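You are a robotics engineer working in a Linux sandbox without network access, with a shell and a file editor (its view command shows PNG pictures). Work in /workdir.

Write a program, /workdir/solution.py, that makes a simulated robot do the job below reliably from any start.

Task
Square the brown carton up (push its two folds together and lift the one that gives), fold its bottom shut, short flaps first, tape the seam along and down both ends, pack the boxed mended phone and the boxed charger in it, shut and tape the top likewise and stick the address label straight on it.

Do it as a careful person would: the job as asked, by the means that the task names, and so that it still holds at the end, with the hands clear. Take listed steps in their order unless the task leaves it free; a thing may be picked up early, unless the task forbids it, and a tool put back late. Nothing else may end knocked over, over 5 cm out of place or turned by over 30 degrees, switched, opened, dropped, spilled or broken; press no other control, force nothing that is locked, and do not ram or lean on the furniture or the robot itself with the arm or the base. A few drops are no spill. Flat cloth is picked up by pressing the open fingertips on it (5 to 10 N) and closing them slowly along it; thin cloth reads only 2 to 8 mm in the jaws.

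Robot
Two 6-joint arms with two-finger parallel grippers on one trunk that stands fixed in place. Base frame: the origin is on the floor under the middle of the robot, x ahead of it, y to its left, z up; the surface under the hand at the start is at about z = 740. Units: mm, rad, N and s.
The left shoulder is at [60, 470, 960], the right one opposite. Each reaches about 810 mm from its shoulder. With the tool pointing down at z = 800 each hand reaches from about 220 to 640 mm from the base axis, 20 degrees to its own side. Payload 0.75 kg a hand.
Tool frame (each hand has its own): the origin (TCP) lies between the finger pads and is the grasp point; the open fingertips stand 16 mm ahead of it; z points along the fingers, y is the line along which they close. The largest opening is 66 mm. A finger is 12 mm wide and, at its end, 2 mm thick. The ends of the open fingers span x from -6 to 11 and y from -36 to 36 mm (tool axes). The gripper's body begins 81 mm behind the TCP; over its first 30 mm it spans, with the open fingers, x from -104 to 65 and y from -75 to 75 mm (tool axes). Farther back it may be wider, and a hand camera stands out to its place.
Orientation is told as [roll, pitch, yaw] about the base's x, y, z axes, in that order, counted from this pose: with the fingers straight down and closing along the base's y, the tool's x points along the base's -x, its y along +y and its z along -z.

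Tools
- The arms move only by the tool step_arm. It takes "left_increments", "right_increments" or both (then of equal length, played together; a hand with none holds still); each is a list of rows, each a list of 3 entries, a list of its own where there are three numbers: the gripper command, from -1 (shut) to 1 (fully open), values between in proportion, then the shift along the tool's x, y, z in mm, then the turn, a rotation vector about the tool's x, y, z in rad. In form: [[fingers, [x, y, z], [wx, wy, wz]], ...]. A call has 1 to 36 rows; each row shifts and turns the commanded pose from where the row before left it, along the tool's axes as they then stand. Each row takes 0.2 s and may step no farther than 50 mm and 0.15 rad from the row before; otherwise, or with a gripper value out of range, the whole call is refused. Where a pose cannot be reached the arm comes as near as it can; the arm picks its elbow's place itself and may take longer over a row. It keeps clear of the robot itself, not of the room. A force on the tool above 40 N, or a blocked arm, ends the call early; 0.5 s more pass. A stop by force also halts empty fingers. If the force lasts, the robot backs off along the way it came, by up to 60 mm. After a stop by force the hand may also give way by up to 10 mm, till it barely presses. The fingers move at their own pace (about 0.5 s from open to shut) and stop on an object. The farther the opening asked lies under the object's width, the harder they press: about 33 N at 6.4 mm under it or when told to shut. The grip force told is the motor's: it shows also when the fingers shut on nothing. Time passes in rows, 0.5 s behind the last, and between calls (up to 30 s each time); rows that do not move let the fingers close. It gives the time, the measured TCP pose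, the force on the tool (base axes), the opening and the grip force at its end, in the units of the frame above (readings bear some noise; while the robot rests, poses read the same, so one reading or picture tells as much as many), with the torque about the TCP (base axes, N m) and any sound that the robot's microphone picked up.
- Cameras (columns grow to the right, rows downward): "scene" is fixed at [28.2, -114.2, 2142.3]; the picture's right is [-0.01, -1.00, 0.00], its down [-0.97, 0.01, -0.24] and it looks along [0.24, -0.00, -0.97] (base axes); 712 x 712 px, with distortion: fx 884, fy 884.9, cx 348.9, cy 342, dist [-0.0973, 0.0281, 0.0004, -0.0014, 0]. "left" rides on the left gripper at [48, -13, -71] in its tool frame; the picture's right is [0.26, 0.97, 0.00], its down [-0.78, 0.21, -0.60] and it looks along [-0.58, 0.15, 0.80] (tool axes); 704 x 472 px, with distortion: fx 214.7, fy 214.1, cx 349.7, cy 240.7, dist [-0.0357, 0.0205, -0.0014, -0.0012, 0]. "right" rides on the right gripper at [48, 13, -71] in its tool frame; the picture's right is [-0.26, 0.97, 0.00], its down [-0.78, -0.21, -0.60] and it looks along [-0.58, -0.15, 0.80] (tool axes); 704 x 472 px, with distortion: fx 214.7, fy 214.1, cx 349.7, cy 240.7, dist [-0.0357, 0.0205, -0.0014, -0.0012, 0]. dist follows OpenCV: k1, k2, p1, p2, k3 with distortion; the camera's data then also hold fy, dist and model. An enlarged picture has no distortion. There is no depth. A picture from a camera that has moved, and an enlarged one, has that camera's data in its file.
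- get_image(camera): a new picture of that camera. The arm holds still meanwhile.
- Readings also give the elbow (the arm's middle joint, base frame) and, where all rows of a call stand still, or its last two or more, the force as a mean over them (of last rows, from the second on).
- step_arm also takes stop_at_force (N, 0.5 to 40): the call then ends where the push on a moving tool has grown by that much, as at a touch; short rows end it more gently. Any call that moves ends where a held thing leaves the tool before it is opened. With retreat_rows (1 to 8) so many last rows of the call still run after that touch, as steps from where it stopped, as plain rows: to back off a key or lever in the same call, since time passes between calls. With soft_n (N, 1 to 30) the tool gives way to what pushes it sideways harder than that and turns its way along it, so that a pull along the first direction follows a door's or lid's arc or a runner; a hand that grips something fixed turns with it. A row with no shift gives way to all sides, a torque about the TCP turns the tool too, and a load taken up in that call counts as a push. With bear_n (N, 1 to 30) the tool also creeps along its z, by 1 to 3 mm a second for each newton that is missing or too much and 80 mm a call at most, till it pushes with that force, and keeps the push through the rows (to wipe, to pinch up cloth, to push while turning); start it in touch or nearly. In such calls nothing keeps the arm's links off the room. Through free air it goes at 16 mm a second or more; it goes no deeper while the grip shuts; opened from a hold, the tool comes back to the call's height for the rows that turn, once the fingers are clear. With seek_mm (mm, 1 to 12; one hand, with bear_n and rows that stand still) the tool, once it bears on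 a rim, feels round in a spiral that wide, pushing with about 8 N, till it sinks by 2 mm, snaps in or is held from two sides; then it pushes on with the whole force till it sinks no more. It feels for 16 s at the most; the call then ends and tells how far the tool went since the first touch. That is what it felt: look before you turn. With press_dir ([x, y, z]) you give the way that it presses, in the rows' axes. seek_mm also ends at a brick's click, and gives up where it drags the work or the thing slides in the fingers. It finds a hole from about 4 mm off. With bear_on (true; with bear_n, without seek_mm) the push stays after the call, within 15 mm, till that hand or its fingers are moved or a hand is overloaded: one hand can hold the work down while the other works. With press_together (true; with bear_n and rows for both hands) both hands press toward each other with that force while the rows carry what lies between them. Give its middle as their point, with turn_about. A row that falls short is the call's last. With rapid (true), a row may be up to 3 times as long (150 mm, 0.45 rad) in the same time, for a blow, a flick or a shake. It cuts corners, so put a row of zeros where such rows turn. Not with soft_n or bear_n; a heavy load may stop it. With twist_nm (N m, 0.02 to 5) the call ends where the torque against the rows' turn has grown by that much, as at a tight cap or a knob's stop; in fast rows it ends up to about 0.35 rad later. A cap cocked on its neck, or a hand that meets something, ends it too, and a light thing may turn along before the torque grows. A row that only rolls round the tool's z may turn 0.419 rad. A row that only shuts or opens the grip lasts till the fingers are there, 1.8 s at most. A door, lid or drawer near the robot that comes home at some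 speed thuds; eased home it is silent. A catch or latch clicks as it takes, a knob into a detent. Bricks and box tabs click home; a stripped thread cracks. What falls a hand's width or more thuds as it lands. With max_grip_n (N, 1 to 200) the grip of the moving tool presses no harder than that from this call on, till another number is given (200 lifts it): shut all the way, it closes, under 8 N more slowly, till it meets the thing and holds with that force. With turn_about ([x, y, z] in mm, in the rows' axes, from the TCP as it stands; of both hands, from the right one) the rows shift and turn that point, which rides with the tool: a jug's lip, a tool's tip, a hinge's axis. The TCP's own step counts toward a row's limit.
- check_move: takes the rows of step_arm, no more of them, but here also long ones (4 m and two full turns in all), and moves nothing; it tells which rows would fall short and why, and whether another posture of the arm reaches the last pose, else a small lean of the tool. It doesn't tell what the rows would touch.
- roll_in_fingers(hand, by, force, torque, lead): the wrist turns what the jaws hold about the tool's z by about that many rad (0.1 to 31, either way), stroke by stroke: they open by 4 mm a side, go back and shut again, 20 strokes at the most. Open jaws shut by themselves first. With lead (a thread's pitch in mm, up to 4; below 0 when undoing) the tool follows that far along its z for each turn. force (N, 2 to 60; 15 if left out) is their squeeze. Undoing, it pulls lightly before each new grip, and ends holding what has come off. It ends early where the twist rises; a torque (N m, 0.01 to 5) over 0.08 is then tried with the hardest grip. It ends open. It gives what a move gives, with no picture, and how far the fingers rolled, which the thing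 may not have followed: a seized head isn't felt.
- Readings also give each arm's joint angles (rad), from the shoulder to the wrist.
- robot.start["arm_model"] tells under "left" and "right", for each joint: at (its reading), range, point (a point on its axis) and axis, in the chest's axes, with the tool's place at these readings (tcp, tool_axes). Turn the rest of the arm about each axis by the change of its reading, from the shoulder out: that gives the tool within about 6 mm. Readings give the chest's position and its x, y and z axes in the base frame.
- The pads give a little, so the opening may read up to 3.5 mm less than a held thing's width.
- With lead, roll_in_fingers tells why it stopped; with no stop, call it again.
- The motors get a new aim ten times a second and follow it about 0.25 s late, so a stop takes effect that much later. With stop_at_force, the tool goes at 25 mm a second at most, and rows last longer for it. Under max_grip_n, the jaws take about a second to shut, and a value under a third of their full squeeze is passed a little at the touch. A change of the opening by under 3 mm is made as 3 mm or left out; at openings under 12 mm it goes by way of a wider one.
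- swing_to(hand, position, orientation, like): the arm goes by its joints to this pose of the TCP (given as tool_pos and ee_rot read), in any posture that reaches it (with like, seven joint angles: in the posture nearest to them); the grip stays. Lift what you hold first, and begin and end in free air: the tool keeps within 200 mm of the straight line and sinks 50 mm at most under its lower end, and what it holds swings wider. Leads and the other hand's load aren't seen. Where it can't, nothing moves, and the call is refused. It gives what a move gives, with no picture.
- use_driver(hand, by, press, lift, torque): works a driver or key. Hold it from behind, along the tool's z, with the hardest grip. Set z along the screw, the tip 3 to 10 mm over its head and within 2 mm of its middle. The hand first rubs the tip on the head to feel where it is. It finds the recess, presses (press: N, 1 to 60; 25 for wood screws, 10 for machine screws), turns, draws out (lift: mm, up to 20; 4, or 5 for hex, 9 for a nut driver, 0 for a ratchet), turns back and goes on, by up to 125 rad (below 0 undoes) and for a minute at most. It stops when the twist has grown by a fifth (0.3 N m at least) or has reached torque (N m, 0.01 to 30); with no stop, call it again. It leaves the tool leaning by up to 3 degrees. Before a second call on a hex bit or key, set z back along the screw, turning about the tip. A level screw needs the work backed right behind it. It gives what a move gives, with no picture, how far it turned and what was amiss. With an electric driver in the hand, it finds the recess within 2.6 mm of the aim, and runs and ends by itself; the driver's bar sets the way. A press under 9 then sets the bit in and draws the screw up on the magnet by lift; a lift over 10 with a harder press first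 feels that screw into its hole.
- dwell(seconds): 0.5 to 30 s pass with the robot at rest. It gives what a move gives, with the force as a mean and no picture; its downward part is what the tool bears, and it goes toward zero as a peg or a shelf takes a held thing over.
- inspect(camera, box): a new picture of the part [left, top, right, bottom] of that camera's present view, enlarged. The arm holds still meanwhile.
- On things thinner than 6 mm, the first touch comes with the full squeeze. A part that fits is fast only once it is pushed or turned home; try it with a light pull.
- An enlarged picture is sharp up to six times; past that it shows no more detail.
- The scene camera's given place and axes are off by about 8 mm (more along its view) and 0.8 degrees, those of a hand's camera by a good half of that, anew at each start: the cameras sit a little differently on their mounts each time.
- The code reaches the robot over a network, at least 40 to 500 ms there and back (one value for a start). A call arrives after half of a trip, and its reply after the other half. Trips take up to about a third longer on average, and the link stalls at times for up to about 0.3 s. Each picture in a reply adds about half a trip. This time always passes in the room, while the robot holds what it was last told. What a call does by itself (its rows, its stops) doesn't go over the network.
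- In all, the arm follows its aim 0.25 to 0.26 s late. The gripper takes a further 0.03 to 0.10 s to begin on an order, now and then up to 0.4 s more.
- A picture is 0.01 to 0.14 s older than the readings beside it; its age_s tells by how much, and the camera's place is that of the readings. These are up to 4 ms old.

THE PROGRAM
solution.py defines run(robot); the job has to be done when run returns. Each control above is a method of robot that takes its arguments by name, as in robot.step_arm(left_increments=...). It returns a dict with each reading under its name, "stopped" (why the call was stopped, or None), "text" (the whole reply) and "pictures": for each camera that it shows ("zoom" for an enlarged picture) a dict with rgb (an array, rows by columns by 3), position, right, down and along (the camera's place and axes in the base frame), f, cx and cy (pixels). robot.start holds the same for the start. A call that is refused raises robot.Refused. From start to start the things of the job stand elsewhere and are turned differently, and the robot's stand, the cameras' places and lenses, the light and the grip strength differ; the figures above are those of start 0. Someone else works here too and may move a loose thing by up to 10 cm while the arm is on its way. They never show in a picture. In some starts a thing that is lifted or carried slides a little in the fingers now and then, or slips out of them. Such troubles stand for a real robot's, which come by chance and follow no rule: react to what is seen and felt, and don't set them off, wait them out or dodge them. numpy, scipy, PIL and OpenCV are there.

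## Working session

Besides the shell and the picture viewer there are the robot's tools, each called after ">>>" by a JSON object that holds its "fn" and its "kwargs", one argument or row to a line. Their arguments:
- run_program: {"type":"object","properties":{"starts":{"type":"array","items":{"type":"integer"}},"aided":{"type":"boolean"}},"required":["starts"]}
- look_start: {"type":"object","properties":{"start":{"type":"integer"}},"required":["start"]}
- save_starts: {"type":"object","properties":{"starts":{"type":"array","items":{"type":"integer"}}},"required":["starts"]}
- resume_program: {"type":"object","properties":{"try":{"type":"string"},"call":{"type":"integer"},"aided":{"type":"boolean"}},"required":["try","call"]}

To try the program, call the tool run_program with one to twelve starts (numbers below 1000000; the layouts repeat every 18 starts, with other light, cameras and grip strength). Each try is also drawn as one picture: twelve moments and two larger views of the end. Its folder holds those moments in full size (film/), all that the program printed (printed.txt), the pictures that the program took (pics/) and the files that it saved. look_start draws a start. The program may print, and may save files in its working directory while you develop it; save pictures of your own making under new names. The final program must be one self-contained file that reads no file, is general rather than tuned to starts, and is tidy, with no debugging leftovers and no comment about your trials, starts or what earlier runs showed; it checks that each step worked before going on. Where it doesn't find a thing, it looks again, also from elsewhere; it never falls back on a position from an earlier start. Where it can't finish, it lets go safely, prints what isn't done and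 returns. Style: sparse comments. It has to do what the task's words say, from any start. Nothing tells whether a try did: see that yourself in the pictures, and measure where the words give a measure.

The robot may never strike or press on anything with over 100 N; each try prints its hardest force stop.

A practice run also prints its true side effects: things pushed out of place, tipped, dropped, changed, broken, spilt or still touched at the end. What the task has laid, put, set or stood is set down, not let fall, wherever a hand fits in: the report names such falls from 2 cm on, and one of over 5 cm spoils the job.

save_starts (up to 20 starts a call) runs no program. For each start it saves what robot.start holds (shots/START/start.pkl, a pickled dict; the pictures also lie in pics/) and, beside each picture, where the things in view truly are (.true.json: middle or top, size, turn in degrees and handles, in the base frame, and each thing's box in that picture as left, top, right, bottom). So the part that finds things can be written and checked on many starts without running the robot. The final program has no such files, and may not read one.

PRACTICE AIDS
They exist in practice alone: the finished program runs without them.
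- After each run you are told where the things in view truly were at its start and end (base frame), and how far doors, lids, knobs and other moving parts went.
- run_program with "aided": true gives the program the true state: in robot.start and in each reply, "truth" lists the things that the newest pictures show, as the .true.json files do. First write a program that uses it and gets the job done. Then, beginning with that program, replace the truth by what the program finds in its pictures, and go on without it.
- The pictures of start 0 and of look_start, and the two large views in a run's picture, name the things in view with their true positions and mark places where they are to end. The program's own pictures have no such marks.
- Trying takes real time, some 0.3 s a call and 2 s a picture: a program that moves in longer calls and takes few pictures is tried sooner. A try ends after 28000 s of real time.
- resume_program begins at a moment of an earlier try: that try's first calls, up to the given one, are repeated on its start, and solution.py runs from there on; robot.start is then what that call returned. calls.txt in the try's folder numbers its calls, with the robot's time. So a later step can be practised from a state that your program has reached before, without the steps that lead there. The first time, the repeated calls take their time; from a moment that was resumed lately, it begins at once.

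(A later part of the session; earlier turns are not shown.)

```bash
cd /workdir && sed -n 1,420p solution.py
```

```text
"""Erect, tape, pack and label the brown carton. Units: mm, N, degrees (joints: rad)."""
from collections import namedtuple
from contextlib import suppress
from copy import copy
from itertools import product

import cv2
import numpy as np
from scipy.optimize import least_squares
from scipy.spatial.transform import Rotation


class Failed(Exception):
    """A step did not work."""


class Refused(Failed):
    """The robot did not begin a move."""


# ---------------------------------------------------------------- geometry

X, Y, Z = np.eye(3)
ZERO = np.zeros(3)
TABLE = 740.0
TIP = 16.0

Pose = namedtuple('Pose', 'p R grip push', defaults=(None, ZERO))
Box = namedtuple('Box', 'centre R half')


def vec(*a):
    return np.array(a, float)


def norm(v):
    return np.linalg.norm(v, axis=-1)


def unit(v):
    return v / norm(v)[..., None]


def cos_sin(deg):
    return np.cos(np.radians(deg)), np.sin(np.radians(deg))


def heading(deg):
    return vec(*cos_sin(deg), 0)


def azimuth(v):
    return np.degrees(np.arctan2(v[1], v[0]))


def wrap(a, period=360):
    return (a + period / 2) % period - period / 2


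def across(v):
    return vec(-v[1], v[0], 0)


def from_rotvec(w):
    return cv2.Rodrigues(np.array(w, float))[0]


def rotvec(R):
    return Rotation.from_matrix(R).as_rotvec()


def turn(axis, deg):
    return from_rotvec(axis * np.radians(deg))


def lean(towards, deg):
    c, s = cos_sin(deg)
    return towards * s - Z * c


def hand(along, closing, mount):
    """Tool axes from the fingers' direction, their closing line and the side of the mount."""
    z = unit(along)
    y = unit(closing - z * (closing @ z))
    x = vec(y[1] * z[2] - y[2] * z[1], y[2] * z[0] - y[0] * z[2], y[0] * z[1] - y[1] * z[0])
    sign = 1 if x @ mount < 0 else -1
    return np.array([x * sign, y * sign, z]).T


def tip(point, R, grip=None, push=ZERO):
    return Pose(point - R[:, 2] * TIP, R, grip, push)


def moved(pose, shift):
    return Pose(pose.p + shift, pose.R, pose.grip)


def flat_box(x, y, az, length, width, top):
    return Box(vec(x, y, (TABLE + top) / 2), turn(Z, az), vec(length, width, top - TABLE) / 2)


def gaps_to(boxes, balls):
    """Least distance of balls (..., n, 4) to each box."""
    out = []
    for box in boxes:
        d = np.abs((balls[..., :3] - box.centre) @ box.R) - box.half
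        out.append((norm(np.maximum(d, 0)) + np.minimum(d.max(-1), 0) - balls[..., 3]).min(-1))
    return np.stack(out, -1)


# -------------------------------------------------------------- kinematics

SIDES = ('left', 'right')
SHOULDER = {'left': vec(60, 470, 960), 'right': vec(60, -470, 960)}
JOINTS = [0, 1, 3, 4, 5, 6]
JOINT_SIGN = {'left': vec(-1, 1, 1, -1, 1, -1), 'right': np.ones(6)}
LOW = vec(-3.054, -1.815, 0.36, -3.054, -1.832, -3.054)
HIGH = vec(3.054, 1.221, 3.106, 3.054, 2.199, 3.054)
BENT = LOW + vec(0, 0, 0.14, 0, 0, 0)  # a stretched elbow follows its aim badly
UPPER_ARM, FOREARM, HAND = vec(59.55, 0, 300), 300.0, 199.8
DOWN = np.diag([-1.0, 1, -1])


def spin(axis, angle):
    i, j = (axis + 1) % 3, (axis + 2) % 3
    R = np.zeros(np.shape(angle) + (3, 3))
    R[..., axis, axis] = 1
    R[..., i, i] = R[..., j, j] = np.cos(angle)
    R[..., j, i] = np.sin(angle)
    R[..., i, j] = -R[..., j, i]
    return R


def chain(side, q):
    """Tool place and axes, elbow, wrist and joint axes."""
    frames = [spin(2, q[..., 0])]
    for k, axis in enumerate((1, 1, 2, 1, 2), 1):
        frames.append(frames[-1] @ spin(axis, q[..., k]))
    elbow = SHOULDER[side] + frames[1] @ UPPER_ARM
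    wrist = elbow + frames[2][..., 2] * FOREARM
    axes = [R[..., k] for R, k in zip(frames, (2, 1, 1, 2, 1, 2))]
    return wrist + axes[5] * HAND, frames[5], elbow, wrist, axes


def forward(side, q):
    return chain(side, q)[:2]


def inverse(side, p, R):
    """Joint angles for both wrist postures; out of reach, the elbow is stretched."""
    w = p - R[..., 2] * HAND - SHOULDER[side]
    upper, offset = norm(UPPER_ARM), np.arctan2(UPPER_ARM[0], UPPER_ARM[2])
    bend = np.arccos(np.clip((norm(w) ** 2 - upper ** 2 - FOREARM ** 2) / (2 * upper * FOREARM), -1, 1))
    q0 = np.arctan2(w[..., 1], w[..., 0])
    q1 = (np.arctan2(norm(w[..., :2]), w[..., 2]) - offset
          - np.arctan2(FOREARM * np.sin(bend), upper + FOREARM * np.cos(bend)))
    M = np.swapaxes(spin(2, q0) @ spin(1, q1 + bend + offset), -1, -2) @ R
    q = np.stack([q0, q1, bend + offset, np.arctan2(M[..., 1, 2], M[..., 0, 2]),
                  np.arccos(np.clip(M[..., 2, 2], -1, 1)), np.arctan2(M[..., 2, 1], -M[..., 2, 0])], -1)
    return np.array([q, wrap(q * vec(1, 1, 1, 1, -1, 1) + vec(0, 0, 0, 1, 0, 1) * np.pi, 2 * np.pi)])


def nearest(postures, near):
    postures = near + wrap(postures - near, 2 * np.pi)
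    return postures[np.abs(postures - near).sum(1).argmin()]


def joint_margin(q):
    return np.minimum(np.minimum(q - LOW, HIGH - q).min(-1), np.abs(q[..., 4]) + 0.1)


def joint_torques(side, q, weight=0.0, push=ZERO, point=ZERO):
    """Torques from the links' own weight, and from a load and a push at a point of the tool."""
    p, R, elbow, wrist, axes = chain(side, q)
    axes = np.array(axes)
    pivots = np.array([SHOULDER[side]] * 2 + [elbow] + [wrist] * 3)

    def torque(place, force):
        return (np.cross(place - pivots, force) * axes).sum(1) / 1000

    links = ((7.85, (SHOULDER[side] + elbow) / 2, 2), (8.83, (elbow + wrist) / 2, 3), (8.83, wrist + R[:, 2] * 90, 6))
    own = sum(torque(place, -Z * n) * (np.arange(6) < carriers) for n, place, carriers in links)
    return own, torque(p + R @ point * 0.38, -Z * weight) + torque(p + R @ point, -push)


def sag(side, q, *load):
    """Where the soft joints come to rest off their aim, after falling and after rising."""
    own, extra = joint_torques(side, q, *load)
    return (vec(36, 154, 50, 60, 70, 50) + own * vec(0, 35, 28, 120, 65, 0) + extra * vec(40, 75, 50, 90, 100, 100)) / 1e4, \
        (-vec(34, 85, 133, 40, 50, 50) + own * vec(0, 15, 30, 110, 60, 0) + extra * vec(40, 20, 30, 120, 100, 100)) / 1e4


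def hand_balls(gap):
    fingers = [(0, s * (gap / 2 + y), z, r) for s in (-1, 1)
               for y, z, r in ((1, 10, 7), (5, -5, 12), (9, -25, 19), (13, -50, 27))]
    rail = [(0, y, -88, 24) for y in (-58, -30, 0, 30, 58)]
    rest = [(42, 0, -84, 30), (-87, 0, -116, 38), (-45, 0, -120, 32)] + [(0, 0, z, 42) for z in (-125, -160, -200)]
    return np.array(fingers + rail + rest, float)


class Arm:
    """One arm: its calibration, its readings and what it was last told."""

    def __init__(self, side):
        self.side = side
        self.offsets, self.shift = np.zeros(6), np.zeros(3)
        self.rising = np.full(6, 0.5)
        self.empty()

    def empty(self):
        self.weight, self.point, self.load = 0.0, Z * TIP, None

    def read(self, reply):
        def value(name):
            return np.array(reply[f'{self.side}_{name}'], float)

        self.told = value('tool_pos'), Rotation.from_euler('xyz', value('ee_rot')).as_matrix() @ DOWN
        self.q = nearest(inverse(self.side, *self.told), value('joint angles')[JOINTS] * JOINT_SIGN[self.side])
        self.p, self.R = self.forward(self.q)
        self.torque, self.gap = value('ft_torque'), float(value('finger_gap'))

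    def forward(self, q):
        p, R = forward(self.side, q + self.offsets)
        return p + self.shift, R

    def inverse(self, pose, near):
        return nearest(inverse(self.side, pose.p - self.shift, pose.R) - self.offsets, near)

    def reach(self, pose, near):
        """Joint angles within their stops; where that needs it, the hand leans about its working point."""
        def miss(q):
            p, R = self.forward(q)
            return np.r_[p - pose.p + (R - pose.R) @ self.point, 40 * rotvec(pose.R.T @ R)]

        q = self.inverse(pose, near)
        if (q < BENT).any() or (q > HIGH).any():
            q = least_squares(miss, np.clip(q, BENT + 0.1, HIGH - 0.1), bounds=(BENT, HIGH)).x
        if norm(miss(q)) > 9 or np.abs(q - near).max() > 0.5:
            raise Failed(f'the {self.side} arm cannot reach {pose.p.round()}')
        return q

    def along(self, way):
        """Joint angles along a way, for both wrist postures."""
        q = inverse(self.side, np.array([w.p for w in way]) - self.shift, np.array([w.R for w in way]))
        return np.unwrap(q - self.offsets, axis=1)

    def balls(self, q, grip=None, load=None):
        p, R, elbow, wrist, _ = chain(self.side, q + self.offsets)
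        own = hand_balls(33 * ((self.aim.grip if grip is None else grip) + 1))
        if load is not None:
            own = np.vstack([hand_balls(45), load])
        t = np.linspace(0, 0.86, 7)[:, None]
        elbow, wrist = elbow[..., None, :], wrist[..., None, :]
        centres = np.concatenate([own[:, :3] @ np.swapaxes(R, -1, -2) + p[..., None, :], elbow + (wrist - elbow) * t,
                                  elbow + (SHOULDER[self.side] - elbow) * t[1:5]], -2) + self.shift
        radii = np.r_[own[:, 3], [38] * 7, [45] * 4]
        return np.concatenate([centres, np.broadcast_to(radii[:, None], centres.shape[:-1] + (1,))], -1)

    def strain(self, q):
        """The torque on the shoulder, which gives way at about 12.5 N m."""
        p, R, elbow, wrist, axes = chain(self.side, q)
        places = zip((3.92, 8.34, 4.41, 8.83, self.weight), (SHOULDER[self.side], elbow, wrist, wrist + R[..., 2] * 90, p))
        return (np.cross(sum(n * (place - SHOULDER[self.side]) for n, place in places), -Z) * axes[1]).sum(-1) / 1000

    def lag(self):
        """How far the working point is from where it was sent."""
        return self.p + self.R @ self.point - self.aim.p - self.aim.R @ self.point


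# ------------------------------------------------------------------ motion

PARK = {'left': vec(0.55, -0.8, 2.0, 0, 1.5, 0), 'right': vec(-0.55, -0.8, 2.0, 0, 1.5, 0)}
LEVER = vec(550, 500, 400, 150, 220, 110)
PLATFORM = Box(vec(-200, 0, 783), np.eye(3), vec(377, 700, 50))
TABLE_TOP = Box(vec(500, 0, TABLE - 100), np.eye(3), vec(900, 1500, 100))


class Rig:
    """Moves the arms, making up for the give in their joints and keeping them off known things."""

    def __init__(self, robot):
        self.robot = robot
        self.arm = {side: Arm(side) for side in SIDES}
        self.boxes, self.hull = {'platform': PLATFORM}, TABLE_TOP
        self.heard = ''
        self.read(robot.start)
        for arm in self.arm.values():
            arm.command, arm.aim, arm.q_aim = arm.told, Pose(arm.p, arm.R, 1.0), arm.q

    def read(self, reply):
        if 'left_tool_pos' in reply:
            for arm in self.arm.values():
                arm.read(reply)
        self.heard += f" {reply.get('heard') or ''}"
        return reply

    def call(self, name, **arguments):
        try:
            return self.read(getattr(self.robot, name)(**arguments))
        except self.robot.Refused as refusal:
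            raise Refused(f'{name} was refused: {refusal}')

    def hears(self, sound):
        """Whether the sound was heard since the last time of asking."""
        heard, self.heard = self.heard, ''
        return sound in heard

    def dwell(self, seconds):
        self.call('dwell', seconds=seconds)

    def fingers(self, side, grip, force=200):
        arm = self.arm[side]
        arm.aim = arm.aim._replace(grip=grip)
        self.call('step_arm', max_grip_n=force, **{side + '_increments': [[grip, [0, 0, 0], [0, 0, 0]]]})
        return arm.gap

    def swing(self, side, q):
        arm = self.arm[side]
        p, R = forward(side, q)
        like = np.zeros(7)
        like[JOINTS] = q * JOINT_SIGN[side]
        reply = self.call('swing_to', hand=side, position=p.tolist(), like=like.tolist(),
                          orientation=Rotation.from_matrix(R @ DOWN).as_euler('xyz').tolist())
        arm.rising = np.clip(0.5 + (q - arm.q_aim) / 0.002, 0, 1)
        arm.command, arm.aim, arm.q_aim = (p, R), Pose(*arm.forward(q), arm.aim.grip), q
        self.check(reply, [side])

    def check(self, reply, sides):
        if reply['stopped']:
            for side, arm in self.arm.items():
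                if side in sides or arm.aim.push.any():
                    arm.command, arm.aim, arm.q_aim = None, Pose(arm.p, arm.R, arm.aim.grip), arm.q
            raise Failed(reply['stopped'])

    def rows(self, side, path):
        """For each pose of a path: the row to send, and the arm's state after it."""
        arm = self.arm[side]
        q, rising, (p, R) = arm.q_aim, arm.rising, arm.command
        out = []
        for pose in path:
            before, q = q, arm.reach(pose, q)
            rising = np.clip(rising + (q - before) / 0.002, 0, 1)
            after_fall, after_rise = sag(side, q, arm.weight, pose.push, arm.point)
            p_next, R_next = forward(side, q - after_fall - (after_rise - after_fall) * rising)
            shift, twist = R.T @ (p_next - p), rotvec(R.T @ R_next)
            shift, twist = shift * 49.9 / max(49.9, norm(shift)), twist * 0.1499 / max(0.1499, norm(twist))
            p, R = p + R @ shift, R @ from_rotvec(twist)
            out.append(([float(pose.grip), shift.tolist(), twist.tolist()], ((p, R), pose, q, rising)))
        return out

    def play(self, paths, **options):
        for side in paths:
            if self.arm[side].command is None:
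                self.swing(side, self.arm[side].q)
        rows = {side: self.rows(side, path) for side, path in paths.items()}
        size = 4 if any(self.arm[side].weight > 3 for side in paths) else 36
        for i in range(0, min(map(len, rows.values())), size):
            parts = {side: rows[side][i:i + size] for side in rows}
            reply = self.call('step_arm', **{side + '_increments': [row for row, _ in part]
                                             for side, part in parts.items()}, **options)
            self.check(reply, paths)
            for side, part in parts.items():
                arm = self.arm[side]
                arm.command, arm.aim, arm.q_aim, arm.rising = part[-1][1]

    def follow(self, ways, step=30, twist=0.11, **options):
        """Straight moves through each hand's poses; the hands keep in time with each other."""
        paths = {side: [self.arm[side].aim] for side in ways}
        joints = {side: self.arm[side].q_aim for side in ways}
        for goals in zip(*ways.values()):
            legs = {side: (paths[side][-1], goal) for side, goal in zip(ways, goals)}
            count = max(max(norm(b.p - a.p) / step, norm(rotvec(a.R.T @ b.R)) / twist, norm(b.push - a.push) / 4, 1)
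                        for a, b in legs.values())
            for _ in range(4):
                parts = {side: between(a, b, int(np.ceil(count))) for side, (a, b) in legs.items()}
                angles = {side: [joints[side]] for side in ways}
                for side, part in parts.items():
                    for pose in part:
                        angles[side].append(self.arm[side].inverse(pose, angles[side][-1]))
                jump = max(np.abs(np.diff(q, axis=0)).max() for q in angles.values())
                if jump < 0.2:
                    break
                count = np.ceil(count) * min(jump / 0.17, 2)
            for side in ways:
                paths[side] += parts[side]
                joints[side] = angles[side][-1]
        self.play({side: path[1:] for side, path in paths.items()}, **options)

    def go(self, side, *way, **options):
        self.follow({side: way}, **options)

    def both(self, *pairs, **options):
        self.follow(dict(zip(SIDES, zip(*pairs))), **options)

    def glide(self, goals):
        """Moves in a straight line of the joint angles."""
        for count in range(2, 200):
            t = np.linspace(0, 1, count + 1)[:, None]
            lines = {side: self.arm[side].q_aim * (1 - t) + q * t for side, q in goals.items()}
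            poses = {side: self.arm[side].forward(q) for side, q in lines.items()}
            if (all(np.abs(q[1] - q[0]).max() < 0.14 for q in lines.values()) and
                    all(norm(np.diff(p, axis=0)).max() < 38 and norm(rotvec(R[1:] @ R[:-1].transpose(0, 2, 1))).max() < 0.12
                        for p, R in poses.values())):
                break
        self.play({side: [Pose(p, R, self.arm[side].aim.grip) for p, R in zip(*poses[side])][1:] for side in goals})

    def clearance(self, side):
        arm, other = self.arm[side], self.arm[SIDES[side == 'left']]
        obstacle = other.balls(other.q_aim, load=other.load)
        boxes = [TABLE_TOP, self.hull, *self.boxes.values()]

        def gaps(q):
            balls = arm.balls(q, load=arm.load)
            apart = norm(balls[..., None, :3] - obstacle[:, :3]) - balls[..., None, 3] - obstacle[:, 3]
            return np.concatenate([gaps_to(boxes, balls), np.stack([apart.min((-1, -2)), 100 * (12 - arm.strain(q))], -1)], -1)
        return gaps

    def route(self, side, goal, margin):
        """Joint angles to pass on a free way to the goal, if there is one."""
        arm, gaps = self.arm[side], self.clearance(side)
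```

>>> {"fn": "run_program", "kwargs": {
  "starts": [100,101,102,103,104,105],
  "aided": false
}}

```text
start 100: the program ran to its end; ended at 1332 s after 649 calls; force stops 0; side effects: none; picture: runs/105_start100/film.png
truly, at the start (base frame, mm): brown carton middle [277.0, -137.0, 742.0], turned -93.0 degrees; boxed mended phone middle [286.0, 149.0, 765.0], turned 159.0 degrees; brown carton inside top [232.0, -135.0, 818.0], turned -93.0 degrees; boxed charger middle [272.0, 44.0, 755.0], turned -8.0 degrees; address label middle [485.0, 119.0, 815.0], turned -108.0 degrees; brown carton back top flap middle [359.0, -291.0, 751.0], turned to 0.0 degrees (shut 90.0, open 0.0); brown carton back wall middle [270.0, -287.0, 751.0], turned to 178.0 degrees (shut 90.0, open 0.0); brown carton front top flap middle [366.0, -141.0, 742.0], turned to 0.0 degrees (shut 90.0, open 0.0); label feeder middle [510.0, 111.0, 777.0], turned -108.0 degrees; brown carton left top flap middle [364.0, -106.0, 748.0], turned to 0.0 degrees (shut 90.0, open 0.0); brown carton left wall middle [279.0, -102.0, 748.0], turned to 2.0 degrees (shut 90.0, open 0.0); brown carton back bottom flap middle [181.0, -283.0, 751.0], turned to 0.0 degrees (shut 90.0, open 0.0); leaflet middle [619.0, -195.0, 873.0], turned -89.0 degrees; brown carton front bottom flap middle [188.0, -133.0, 742.0], turned to 0.0 degrees (shut 90.0, open 0.0); brown carton left bottom flap middle [194.0, -98.0, 748.0], turned to 0.0 degrees (shut 90.0, open 0.0); grey caddy middle [341.0, 390.0, 764.0], turned -90.0 degrees
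truly, at the end (base frame, mm): brown carton middle [373.0, -210.0, 792.0], turned -176.0 degrees; boxed mended phone middle [382.0, -134.0, 771.0], turned 94.0 degrees; brown carton inside top [367.0, -134.0, 748.0], turned -176.0 degrees; boxed charger middle [325.0, -137.0, 762.0], turned -84.0 degrees; address label middle [360.0, -107.0, 845.0], turned -85.0 degrees; orange press pad middle [265.0, -704.0, 767.0], turned -90.0 degrees; red tape gun middle [340.0, -523.0, 769.0], turned 11.0 degrees; press pad rest middle [265.0, -704.0, 752.0], turned -90.0 degrees; cracked black glass middle [274.0, -808.0, 768.0], turned -90.0 degrees; bare display middle [258.0, -808.0, 766.0], turned -90.0 degrees
truly, parts that move: brown carton back top flap turns from 90 (shut) to 0 (open) degrees: 0 at the start, -37.9 to 90.4 on the way, 90.4 at the end; brown carton back wall turns from 90 (shut) to 0 (open) degrees: 178 at the start, 45 to 178 on the way, 92.5 at the end; brown carton front top flap turns from 90 (shut) to 0 (open) degrees: 0 at the start, -50.9 to 90.4 on the way, 90.2 at the end; brown carton left top flap turns from 90 (shut) to 0 (open) degrees: 0 at the start, 0 to 153.7 on the way, 93 at the end; brown carton left wall turns from 90 (shut) to 0 (open) degrees: 2 at the start, 2 to 135 on the way, 87.5 at the end; brown carton back bottom flap turns from 90 (shut) to 0 (open) degrees: 0 at the start, 0 to 90.4 on the way, 90 at the end; brown carton front bottom flap turns from 90 (shut) to 0 (open) degrees: 0 at the start, -0.9 to 90.4 on the way, 90 at the end; brown carton left bottom flap turns from 90 (shut) to 0 (open) degrees: 0 at the start, 0 to 155.2 on the way, 89.7 at the end
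The carton is packed, taped and labelled.

start 101: the program ran to its end; ended at 1136 s after 521 calls; force stops 3, the hardest at 54 N; side effects: gp pad rest0 was pushed out of place; picture: runs/105_start101/film.png
truly, at the start (base frame, mm): boxed mended phone middle [310.0, 161.0, 765.0], turned -51.0 degrees; brown carton inside top [419.0, -124.0, 818.0], turned -113.0 degrees; boxed charger middle [431.0, 193.0, 755.0], turned 106.0 degrees; address label middle [515.0, 105.0, 815.0], turned -90.0 degrees; brown carton back wall middle [402.0, -279.0, 751.0], turned to 178.0 degrees (shut 90.0, open 0.0); brown carton back bottom flap middle [320.0, -245.0, 751.0], turned to 0.0 degrees (shut 90.0, open 0.0); brown carton back top flap middle [484.0, -314.0, 751.0], turned to 0.0 degrees (shut 90.0, open 0.0); brown carton left wall middle [474.0, -109.0, 748.0], turned to 2.0 degrees (shut 90.0, open 0.0); brown carton front bottom flap middle [378.0, -107.0, 742.0], turned to 0.0 degrees (shut 90.0, open 0.0); brown carton left bottom flap middle [395.0, -76.0, 748.0], turned to 0.0 degrees (shut 90.0, open 0.0); brown carton front top flap middle [542.0, -175.0, 742.0], turned to 0.0 degrees (shut 90.0, open 0.0); label feeder middle [541.0, 105.0, 777.0], turned -90.0 degrees; brown carton left top flap middle [552.0, -141.0, 748.0], turned to 0.0 degrees (shut 90.0, open 0.0); grey caddy middle [391.0, 390.0, 764.0], turned -90.0 degrees; red tape gun middle [394.0, -521.0, 769.0], turned 10.0 degrees; leaflet middle [769.0, -235.0, 873.0], turned -90.0 degrees
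truly, at the end (base frame, mm): brown carton middle [373.0, -228.0, 866.0], turned -1.0 degrees; boxed mended phone middle [279.0, 208.0, 765.0], turned 30.0 degrees; brown carton inside top [374.0, -151.0, 911.0], turned -1.0 degrees; boxed charger middle [431.0, 193.0, 755.0], turned 106.0 degrees; address label middle [515.0, 105.0, 815.0], turned -90.0 degrees; red tape gun middle [315.0, -619.0, 827.0], turned -75.0 degrees; red dust blower middle [450.0, 555.0, 800.0], turned -90.0 degrees; orange press pad middle [310.0, -778.0, 767.0], turned -102.0 degrees
truly, parts that move: brown carton back wall turns from 90 (shut) to 0 (open) degrees: 178 at the start, 45.2 to 178 on the way, 92.5 at the end; brown carton back bottom flap turns from 90 (shut) to 0 (open) degrees: 0 at the start, 0 to 90.4 on the way, 90.4 at the end; brown carton back top flap turns from 90 (shut) to 0 (open) degrees: 0 at the start, -0.4 to 5.4 on the way, 1.5 at the end; brown carton left wall turns from 90 (shut) to 0 (open) degrees: 2 at the start, 2 to 134.8 on the way, 87.5 at the end; brown carton front bottom flap turns from 90 (shut) to 0 (open) degrees: 0 at the start, -1.7 to 90.4 on the way, 90.3 at the end; brown carton left bottom flap turns from 90 (shut) to 0 (open) degrees: 0 at the start, 0 to 155 on the way, 94.1 at the end; brown carton front top flap turns from 90 (shut) to 0 (open) degrees: 0 at the start, 0 to 2.7 on the way, 0.6 at the end; brown carton left top flap turns from 90 (shut) to 0 (open) degrees: 0 at the start, 0 to 3 on the way, 1.2 at the end
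Trying again: the phone is not where it was put
Trying again: stopped in row 7 (left hand): the held thing left the tool; the commanded pose is now the measured one
Trying again: stopped in row 1 (right hand): the held thing left the tool; the commanded pose is now the measured one
Trying again: stopped in row 18 (right hand): the force on the tool passed its limit at 54 N (the readings are from after the stop); the commanded pose is now the measured one
Trying again: stopped in row 6 (right hand): the force on the tool passed its limit at 50 N (the readings are from after the stop); the commanded pose is now the measured one
Trying again: stopped in row 24 (right hand): the held thing left the tool; the commanded pose is now the measured one
Trying again: stopped in row 5 (right hand): the force on the tool passed its limit at 48 N (the readings are from after the stop); the commanded pose is now the measured one
Trying again: the gun was not found
Giving up: the gun was not found
Not done: put the tape gun back; turn it over; spread the top flaps; turn it for packing; pack the charger; pack the phone; fold the short top flaps; turn it for taping; fold the long top flaps; tape the top; stick the label on; put the tape gun back

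start 102: the program ran to its end; ended at 1576 s after 678 calls; force stops 0; side effects: none; picture: runs/105_start102/film.png
truly, at the start (base frame, mm): brown carton middle [431.0, -226.0, 742.0], turned -98.0 degrees; boxed mended phone middle [349.0, 75.0, 765.0], turned -94.0 degrees; brown carton inside top [387.0, -220.0, 818.0], turned -98.0 degrees; boxed charger middle [478.0, -39.0, 755.0], turned 4.0 degrees; address label middle [605.0, 39.0, 815.0], turned -121.0 degrees; brown carton back wall middle [411.0, -374.0, 751.0], turned to 178.0 degrees (shut 90.0, open 0.0); brown carton left wall middle [435.0, -191.0, 748.0], turned to 2.0 degrees (shut 90.0, open 0.0); brown carton front top flap middle [519.0, -238.0, 742.0], turned to 0.0 degrees (shut 90.0, open 0.0); brown carton left top flap middle [520.0, -202.0, 748.0], turned to 0.0 degrees (shut 90.0, open 0.0); brown carton back top flap middle [499.0, -386.0, 751.0], turned to 0.0 degrees (shut 90.0, open 0.0); brown carton front bottom flap middle [343.0, -214.0, 742.0], turned to 0.0 degrees (shut 90.0, open 0.0); brown carton left bottom flap middle [351.0, -180.0, 748.0], turned to 0.0 degrees (shut 90.0, open 0.0); brown carton back bottom flap middle [323.0, -363.0, 751.0], turned to 0.0 degrees (shut 90.0, open 0.0); label feeder middle [628.0, 25.0, 777.0], turned -121.0 degrees; red tape gun middle [444.0, -571.0, 769.0], turned 10.0 degrees; leaflet middle [761.0, -286.0, 873.0], turned -89.0 degrees
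truly, at the end (base frame, mm): brown carton middle [402.0, -232.0, 792.0], turned 179.0 degrees; boxed mended phone middle [416.0, -155.0, 770.0], turned 89.0 degrees; brown carton inside top [403.0, -155.0, 748.0], turned 179.0 degrees; boxed charger middle [358.0, -156.0, 762.0], turned -91.0 degrees; address label middle [392.0, -125.0, 845.0], turned -89.0 degrees; red tape gun middle [440.0, -568.0, 769.0], turned 10.0 degrees; orange press pad middle [365.0, -754.0, 767.0], turned -90.0 degrees
truly, parts that move: brown carton back wall turns from 90 (shut) to 0 (open) degrees: 178 at the start, 45 to 178 on the way, 92.3 at the end; brown carton left wall turns from 90 (shut) to 0 (open) degrees: 2 at the start, 2 to 135 on the way, 87.7 at the end; brown carton front top flap turns from 90 (shut) to 0 (open) degrees: 0 at the start, -46.1 to 90.4 on the way, 90.2 at the end; brown carton left top flap turns from 90 (shut) to 0 (open) degrees: 0 at the start, 0 to 152.9 on the way, 92.3 at the end; brown carton back top flap turns from 90 (shut) to 0 (open) degrees: 0 at the start, -40.2 to 90.3 on the way, 90.3 at the end; brown carton front bottom flap turns from 90 (shut) to 0 (open) degrees: 0 at the start, -1.8 to 90.4 on the way, 90 at the end; brown carton left bottom flap turns from 90 (shut) to 0 (open) degrees: 0 at the start, 0 to 154.6 on the way, 89.7 at the end; brown carton back bottom flap turns from 90 (shut) to 0 (open) degrees: 0 at the start, 0 to 90.4 on the way, 90 at the end
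The carton is packed, taped and labelled.

start 103: the program ran to its end; ended at 1487 s after 672 calls; force stops 0; side effects: none; picture: runs/105_start103/film.png
truly, at the start (base frame, mm): brown carton middle [360.0, -23.0, 742.0], turned -78.0 degrees; boxed mended phone middle [230.0, 230.0, 765.0], turned -100.0 degrees; brown carton inside top [317.0, -32.0, 818.0], turned -78.0 degrees; boxed charger middle [354.0, 252.0, 755.0], turned 47.0 degrees; address label middle [486.0, 274.0, 815.0], turned -112.0 degrees; brown carton left bottom flap middle [270.0, -6.0, 748.0], turned to 0.0 degrees (shut 90.0, open 0.0); brown carton front bottom flap middle [273.0, -41.0, 742.0], turned to 0.0 degrees (shut 90.0, open 0.0); label feeder middle [511.0, 264.0, 777.0], turned -112.0 degrees; brown carton left wall middle [353.0, 11.0, 748.0], turned to 2.0 degrees (shut 90.0, open 0.0); brown carton back bottom flap middle [304.0, -188.0, 751.0], turned to 0.0 degrees (shut 90.0, open 0.0); brown carton back wall middle [391.0, -170.0, 751.0], turned to 178.0 degrees (shut 90.0, open 0.0); brown carton left top flap middle [436.0, 29.0, 748.0], turned to 0.0 degrees (shut 90.0, open 0.0); brown carton front top flap middle [447.0, -5.0, 742.0], turned to 0.0 degrees (shut 90.0, open 0.0); brown carton back top flap middle [478.0, -151.0, 751.0], turned to 0.0 degrees (shut 90.0, open 0.0); grey caddy middle [341.0, 540.0, 764.0], turned -90.0 degrees; red tape gun middle [344.0, -371.0, 769.0], turned 10.0 degrees
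truly, at the end (base frame, mm): brown carton middle [391.0, -228.0, 792.0], turned -178.0 degrees; boxed mended phone middle [402.0, -153.0, 770.0], turned -87.0 degrees; brown carton inside top [388.0, -151.0, 748.0], turned -178.0 degrees; boxed charger middle [344.0, -152.0, 762.0], turned -88.0 degrees; address label middle [383.0, -127.0, 845.0], turned -88.0 degrees; orange press pad middle [265.0, -554.0, 767.0], turned -90.0 degrees; cracked black glass middle [274.0, -658.0, 768.0], turned -90.0 degrees; bare display middle [258.0, -658.0, 766.0], turned -90.0 degrees; press pad rest middle [265.0, -554.0, 752.0], turned -90.0 degrees; display rest middle [258.0, -704.0, 752.0], turned -90.0 degrees; grey caddy middle [341.0, 540.0, 764.0], turned -90.0 degrees; cracked gold glass middle [274.0, -750.0, 768.0], turned -90.0 degrees; red dust blower middle [400.0, 705.0, 800.0], turned -90.0 degrees; bare display middle [258.0, -750.0, 766.0], turned -90.0 degrees; orange press pad middle [440.0, -554.0, 767.0], turned -90.0 degrees; press pad rest middle [440.0, -554.0, 752.0], turned -90.0 degrees
truly, parts that move: brown carton left bottom flap turns from 90 (shut) to 0 (open) degrees: 0 at the start, 0 to 155.6 on the way, 89.7 at the end; brown carton front bottom flap turns from 90 (shut) to 0 (open) degrees: 0 at the start, -0.6 to 90.4 on the way, 90 at the end; brown carton left wall turns from 90 (shut) to 0 (open) degrees: 2 at the start, 2 to 133.6 on the way, 87.4 at the end; brown carton back bottom flap turns from 90 (shut) to 0 (open) degrees: 0 at the start, 0 to 90.4 on the way, 90 at the end; brown carton back wall turns from 90 (shut) to 0 (open) degrees: 178 at the start, 46.4 to 178 on the way, 92.6 at the end; brown carton left top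 flap turns from 90 (shut) to 0 (open) degrees: 0 at the start, 0 to 153.7 on the way, 92.9 at the end; brown carton front top flap turns from 90 (shut) to 0 (open) degrees: 0 at the start, -40.9 to 90.4 on the way, 90.2 at the end; brown carton back top flap turns from 90 (shut) to 0 (open) degrees: 0 at the start, -40.7 to 90.4 on the way, 90.4 at the end
The carton is packed, taped and labelled.

start 104: the program ran to its end; ended at 1276 s after 665 calls; force stops 0; side effects: none; picture: runs/105_start104/film.png
truly, at the start (base frame, mm): brown carton middle [313.0, -58.0, 742.0], turned -101.0 degrees; boxed mended phone middle [271.0, 124.0, 765.0], turned 18.0 degrees; brown carton inside top [269.0, -50.0, 818.0], turned -101.0 degrees; boxed charger middle [282.0, 233.0, 755.0], turned -43.0 degrees; address label middle [486.0, 166.0, 815.0], turned -122.0 degrees; label feeder middle [508.0, 153.0, 777.0], turned -122.0 degrees; brown carton back wall middle [284.0, -205.0, 751.0], turned to 178.0 degrees (shut 90.0, open 0.0); brown carton back top flap middle [371.0, -223.0, 751.0], turned to 0.0 degrees (shut 90.0, open 0.0); brown carton left wall middle [320.0, -24.0, 748.0], turned to 2.0 degrees (shut 90.0, open 0.0); brown carton front top flap middle [400.0, -76.0, 742.0], turned to 0.0 degrees (shut 90.0, open 0.0); brown carton left top flap middle [403.0, -40.0, 748.0], turned to 0.0 degrees (shut 90.0, open 0.0); brown carton back bottom flap middle [197.0, -188.0, 751.0], turned to 0.0 degrees (shut 90.0, open 0.0); brown carton front bottom flap middle [226.0, -41.0, 742.0], turned to 0.0 degrees (shut 90.0, open 0.0); brown carton left bottom flap middle [236.0, -7.0, 748.0], turned to 0.0 degrees (shut 90.0,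 open 0.0); grey caddy middle [341.0, 490.0, 764.0], turned -90.0 degrees; leaflet middle [662.0, -229.0, 873.0], turned -94.0 degrees
truly, at the end (base frame, mm): brown carton middle [397.0, -224.0, 792.0], turned -177.0 degrees; boxed mended phone middle [407.0, -148.0, 771.0], turned -87.0 degrees; brown carton inside top [392.0, -148.0, 748.0], turned -177.0 degrees; boxed charger middle [350.0, -152.0, 762.0], turned -86.0 degrees; address label middle [386.0, -122.0, 846.0], turned -87.0 degrees; orange press pad middle [265.0, -604.0, 767.0], turned -90.0 degrees; press pad rest middle [265.0, -604.0, 752.0], turned -90.0 degrees; cracked black glass middle [274.0, -708.0, 768.0], turned -90.0 degrees; bare display middle [258.0, -708.0, 766.0], turned -90.0 degrees; grey caddy middle [341.0, 490.0, 764.0], turned -90.0 degrees; display rest middle [258.0, -754.0, 752.0], turned -90.0 degrees; red tape gun middle [341.0, -422.0, 769.0], turned 10.0 degrees; orange press pad middle [440.0, -604.0, 767.0], turned -90.0 degrees; cracked gold glass middle [274.0, -800.0, 768.0], turned -90.0 degrees; bare display middle [258.0, -800.0, 766.0], turned -90.0 degrees
truly, parts that move: brown carton back wall turns from 90 (shut) to 0 (open) degrees: 178 at the start, 45 to 178 on the way, 92.5 at the end; brown carton back top flap turns from 90 (shut) to 0 (open) degrees: 0 at the start, -39.7 to 90.4 on the way, 90.4 at the end; brown carton left wall turns from 90 (shut) to 0 (open) degrees: 2 at the start, 2 to 135 on the way, 87.5 at the end; brown carton front top flap turns from 90 (shut) to 0 (open) degrees: 0 at the start, -42.6 to 90.4 on the way, 90.2 at the end; brown carton left top flap turns from 90 (shut) to 0 (open) degrees: 0 at the start, 0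 to 153.7 on the way, 93.1 at the end; brown carton back bottom flap turns from 90 (shut) to 0 (open) degrees: 0 at the start, -0.7 to 90.4 on the way, 90 at the end; brown carton front bottom flap turns from 90 (shut) to 0 (open) degrees: 0 at the start, 0 to 90.4 on the way, 90 at the end; brown carton left bottom flap turns from 90 (shut) to 0 (open) degrees: 0 at the start, 0 to 155.2 on the way, 89.7 at the end
The carton is packed, taped and labelled.

start 105: the program ran to its end; ended at 1600 s after 705 calls; force stops 0; side effects: none; picture: runs/105_start105/film.png
truly, at the start (base frame, mm): boxed mended phone middle [450.0, 66.0, 765.0], turned 14.0 degrees; brown carton inside top [468.0, -138.0, 818.0], turned -91.0 degrees; boxed charger middle [419.0, 203.0, 755.0], turned 89.0 degrees; address label middle [587.0, 74.0, 815.0], turned -85.0 degrees; brown carton left bottom flap middle [428.0, -103.0, 748.0], turned to 0.0 degrees (shut 90.0, open 0.0); brown carton front bottom flap middle [424.0, -138.0, 742.0], turned to 0.0 degrees (shut 90.0, open 0.0); brown carton back bottom flap middle [421.0, -288.0, 751.0], turned to 0.0 degrees (shut 90.0, open 0.0); brown carton left wall middle [513.0, -104.0, 748.0], turned to 2.0 degrees (shut 90.0, open 0.0); brown carton back wall middle [510.0, -289.0, 751.0], turned to 178.0 degrees (shut 90.0, open 0.0); brown carton left top flap middle [598.0, -105.0, 748.0], turned to 0.0 degrees (shut 90.0, open 0.0); brown carton front top flap middle [601.0, -140.0, 742.0], turned to 0.0 degrees (shut 90.0, open 0.0); label feeder middle [613.0, 76.0, 777.0], turned -85.0 degrees; brown carton back top flap middle [599.0, -290.0, 751.0], turned to 0.0 degrees (shut 90.0, open 0.0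); grey caddy middle [491.0, 390.0, 764.0], turned -90.0 degrees
truly, at the end (base frame, mm): brown carton middle [410.0, -225.0, 792.0], turned 178.0 degrees; boxed mended phone middle [427.0, -150.0, 770.0], turned -91.0 degrees; brown carton inside top [413.0, -148.0, 748.0], turned 178.0 degrees; boxed charger middle [376.0, -146.0, 762.0], turned 89.0 degrees; address label middle [407.0, -121.0, 845.0], turned -92.0 degrees; red tape gun middle [491.0, -520.0, 769.0], turned 11.0 degrees; orange press pad middle [415.0, -704.0, 767.0], turned -90.0 degrees; press pad rest middle [415.0, -704.0, 752.0], turned -90.0 degrees; orange press pad middle [590.0, -704.0, 767.0], turned -90.0 degrees; press pad rest middle [590.0, -704.0, 752.0], turned -90.0 degrees; brown carton front top flap middle [412.0, -187.0, 843.0], turned to 90.2 degrees (shut 90.0, open 0.0); brown carton left top flap middle [483.0, -152.0, 837.0], turned to 92.8 degrees (shut 90.0, open 0.0); cracked black glass middle [424.0, -808.0, 768.0], turned -90.0 degrees; bare display middle [408.0, -808.0, 766.0], turned -90.0 degrees; brown carton left wall middle [522.0, -152.0, 792.0], turned to 87.5 degrees (shut 90.0, open 0.0); brown carton front bottom flap middle [412.0, -187.0, 742.0], turned to 90.0 degrees (shut 90.0, open 0.0)
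truly, parts that move: brown carton left bottom flap turns from 90 (shut) to 0 (open) degrees: 0 at the start, 0 to 154.8 on the way, 89.7 at the end; brown carton front bottom flap turns from 90 (shut) to 0 (open) degrees: 0 at the start, -1.2 to 90.4 on the way, 90 at the end; brown carton back bottom flap turns from 90 (shut) to 0 (open) degrees: 0 at the start, 0 to 90.4 on the way, 90 at the end; brown carton left wall turns from 90 (shut) to 0 (open) degrees: 2 at the start, 2 to 134.8 on the way, 87.5 at the end; brown carton back wall turns from 90 (shut) to 0 (open) degrees: 178 at the start, 45.2 to 178 on the way, 92.5 at the end; brown carton left top flap turns from 90 (shut) to 0 (open) degrees: 0 at the start, 0 to 153.4 on the way, 92.8 at the end; brown carton front top flap turns from 90 (shut) to 0 (open) degrees: 0 at the start, -46.7 to 90.4 on the way, 90.2 at the end; brown carton back top flap turns from 90 (shut) to 0 (open) degrees: 0 at the start, -36.7 to 90.4 on the way, 90.4 at the end
The carton is packed, taped and labelled.
```

View /workdir/runs/105_start101/film.png

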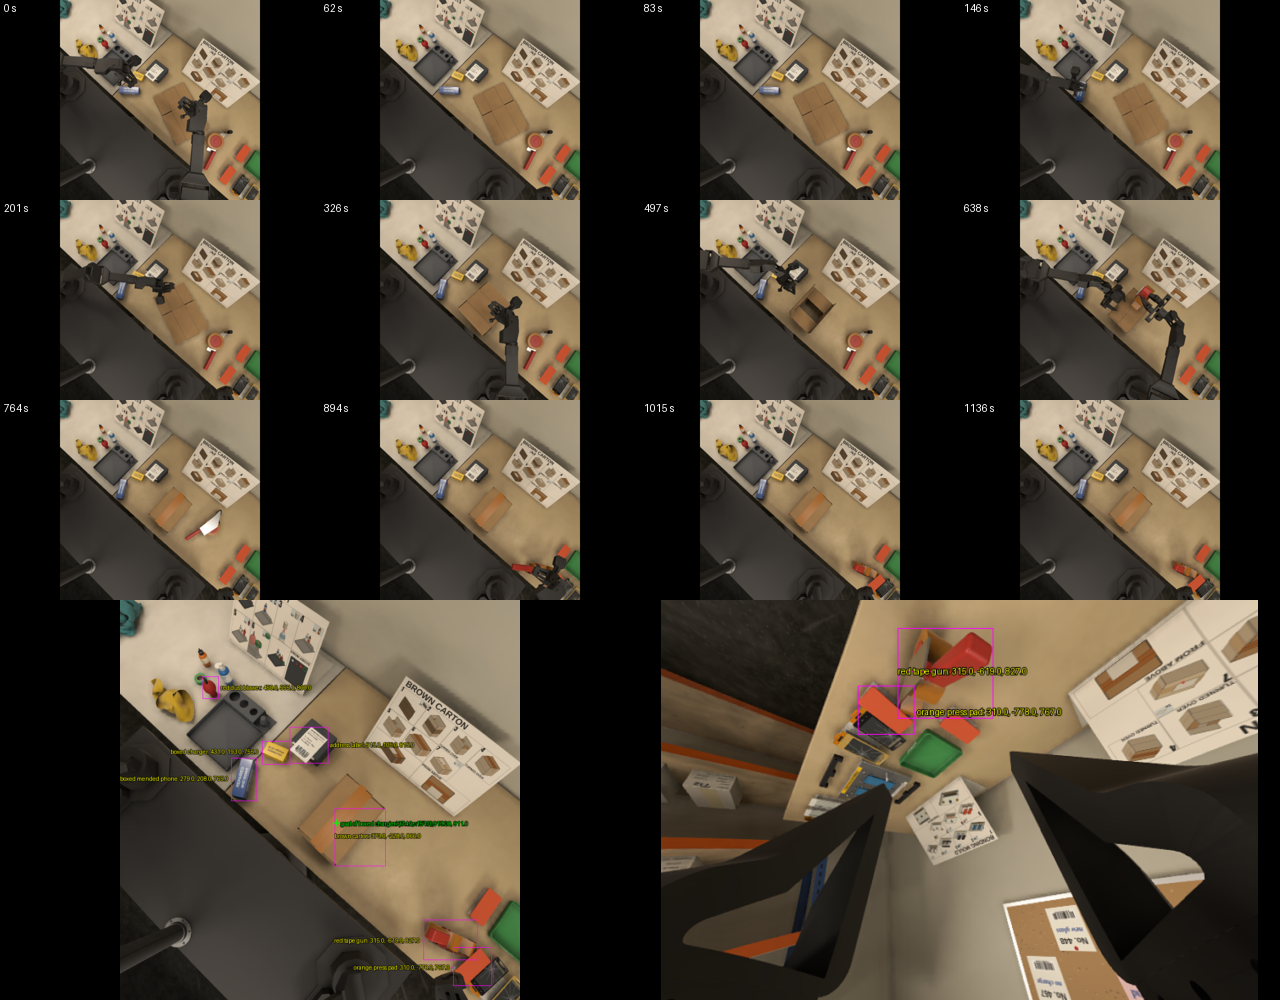

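```bash
cd /workdir && ls runs/105_start101 runs/105_start101/film; ls runs/105_start101/pics | wc -l; tail -130 runs/105_start101/calls.txt | cut -c1-220
```

```text
runs/105_start101:
calls.txt
film
film.png
pics
printed.txt
solution.py

runs/105_start101/film:
00_0s.png
01_62s.png
02_83s.png
03_146s.png
04_201s.png
05_326s.png
06_497s.png
07_638s.png
08_764s.png
09_894s.png
10_1015s.png
11_1136s.png
290
392 817.3 s swing_to
393 817.5 s inspect
394 817.8 s get_image
395 829.1 s inspect
396 832.0 s step_arm
397 835.9 s step_arm
398 836.8 s swing_to
399 837.0 s inspect
400 843.4 s step_arm
401 847.2 s step_arm
402 848.1 s swing_to
403 848.3 s inspect
404 848.6 s get_image
405 860.6 s inspect
406 862.1 s step_arm
407 866.9 s step_arm
408 867.8 s swing_to
409 867.9 s inspect
410 869.9 s step_arm
411 872.0 s step_arm
412 880.0 s step_arm
413 888.2 s step_arm
414 889.9 s step_arm
415 891.3 s step_arm
416 892.1 s swing_to
417 894.4 s step_arm
418 896.7 s step_arm
419 897.6 s swing_to
420 897.7 s inspect
421 898.0 s get_image
422 908.9 s inspect
423 912.0 s step_arm
424 915.7 s step_arm
425 916.5 s swing_to
426 916.7 s inspect
427 923.1 s step_arm
428 927.0 s step_arm
429 927.9 s swing_to
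430 928.1 s inspect
431 928.4 s get_image
432 939.3 s inspect
433 940.7 s step_arm
434 945.0 s step_arm
435 945.9 s swing_to
436 946.1 s inspect
437 948.1 s step_arm
438 950.5 s step_arm
439 956.4 s step_arm
440 957.5 s step_arm
441 958.3 s swing_to
442 960.6 s step_arm
443 965.0 s step_arm
444 965.9 s swing_to
445 966.0 s inspect
446 966.4 s get_image
447 976.6 s inspect
448 977.7 s step_arm
449 982.0 s step_arm
450 982.9 s swing_to
451 983.0 s inspect
452 985.0 s step_arm
453 987.1 s step_arm
454 995.0 s step_arm
455 1003.1 s step_arm
456 1004.5 s step_arm
457 1005.4 s step_arm
458 1006.3 s swing_to
459 1008.6 s step_arm
460 1013.5 s step_arm
461 1014.4 s swing_to
462 1014.5 s inspect
463 1014.8 s get_image
464 1023.4 s inspect
465 1026.5 s step_arm
466 1027.3 s swing_to
467 1027.5 s get_image
468 1030.8 s inspect
469 1033.9 s step_arm
470 1034.8 s swing_to
471 1038.1 s step_arm
472 1038.9 s swing_to
473 1039.1 s get_image
474 1039.6 s inspect
475 1041.4 s step_arm
476 1042.3 s swing_to
477 1042.5 s get_image
478 1044.7 s inspect
479 1049.9 s step_arm
480 1050.8 s swing_to
481 1054.2 s step_arm
482 1055.1 s swing_to
483 1055.3 s get_image
484 1055.8 s inspect
485 1058.1 s step_arm
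486 1059.0 s swing_to
487 1059.1 s get_image
488 1070.2 s inspect
489 1072.7 s step_arm
490 1074.6 s step_arm
491 1075.5 s swing_to
492 1075.6 s inspect
493 1075.9 s get_image
494 1084.8 s inspect
495 1088.0 s step_arm
496 1088.8 s swing_to
497 1089.0 s get_image
498 1092.5 s inspect
499 1095.6 s step_arm
500 1096.5 s swing_to
501 1099.8 s step_arm
502 1100.7 s swing_to
503 1100.8 s get_image
504 1101.3 s inspect
505 1103.1 s step_arm
506 1104.1 s swing_to
507 1104.2 s get_image
508 1106.4 s inspect
509 1111.5 s step_arm
510 1112.3 s swing_to
511 1115.8 s step_arm
512 1116.7 s swing_to
513 1116.9 s get_image
514 1117.5 s inspect
515 1119.7 s step_arm
516 1120.6 s swing_to
517 1120.8 s get_image
518 1130.6 s inspect
519 1133.1 s step_arm
520 1135.0 s step_arm
521 1135.8 s swing_to
```

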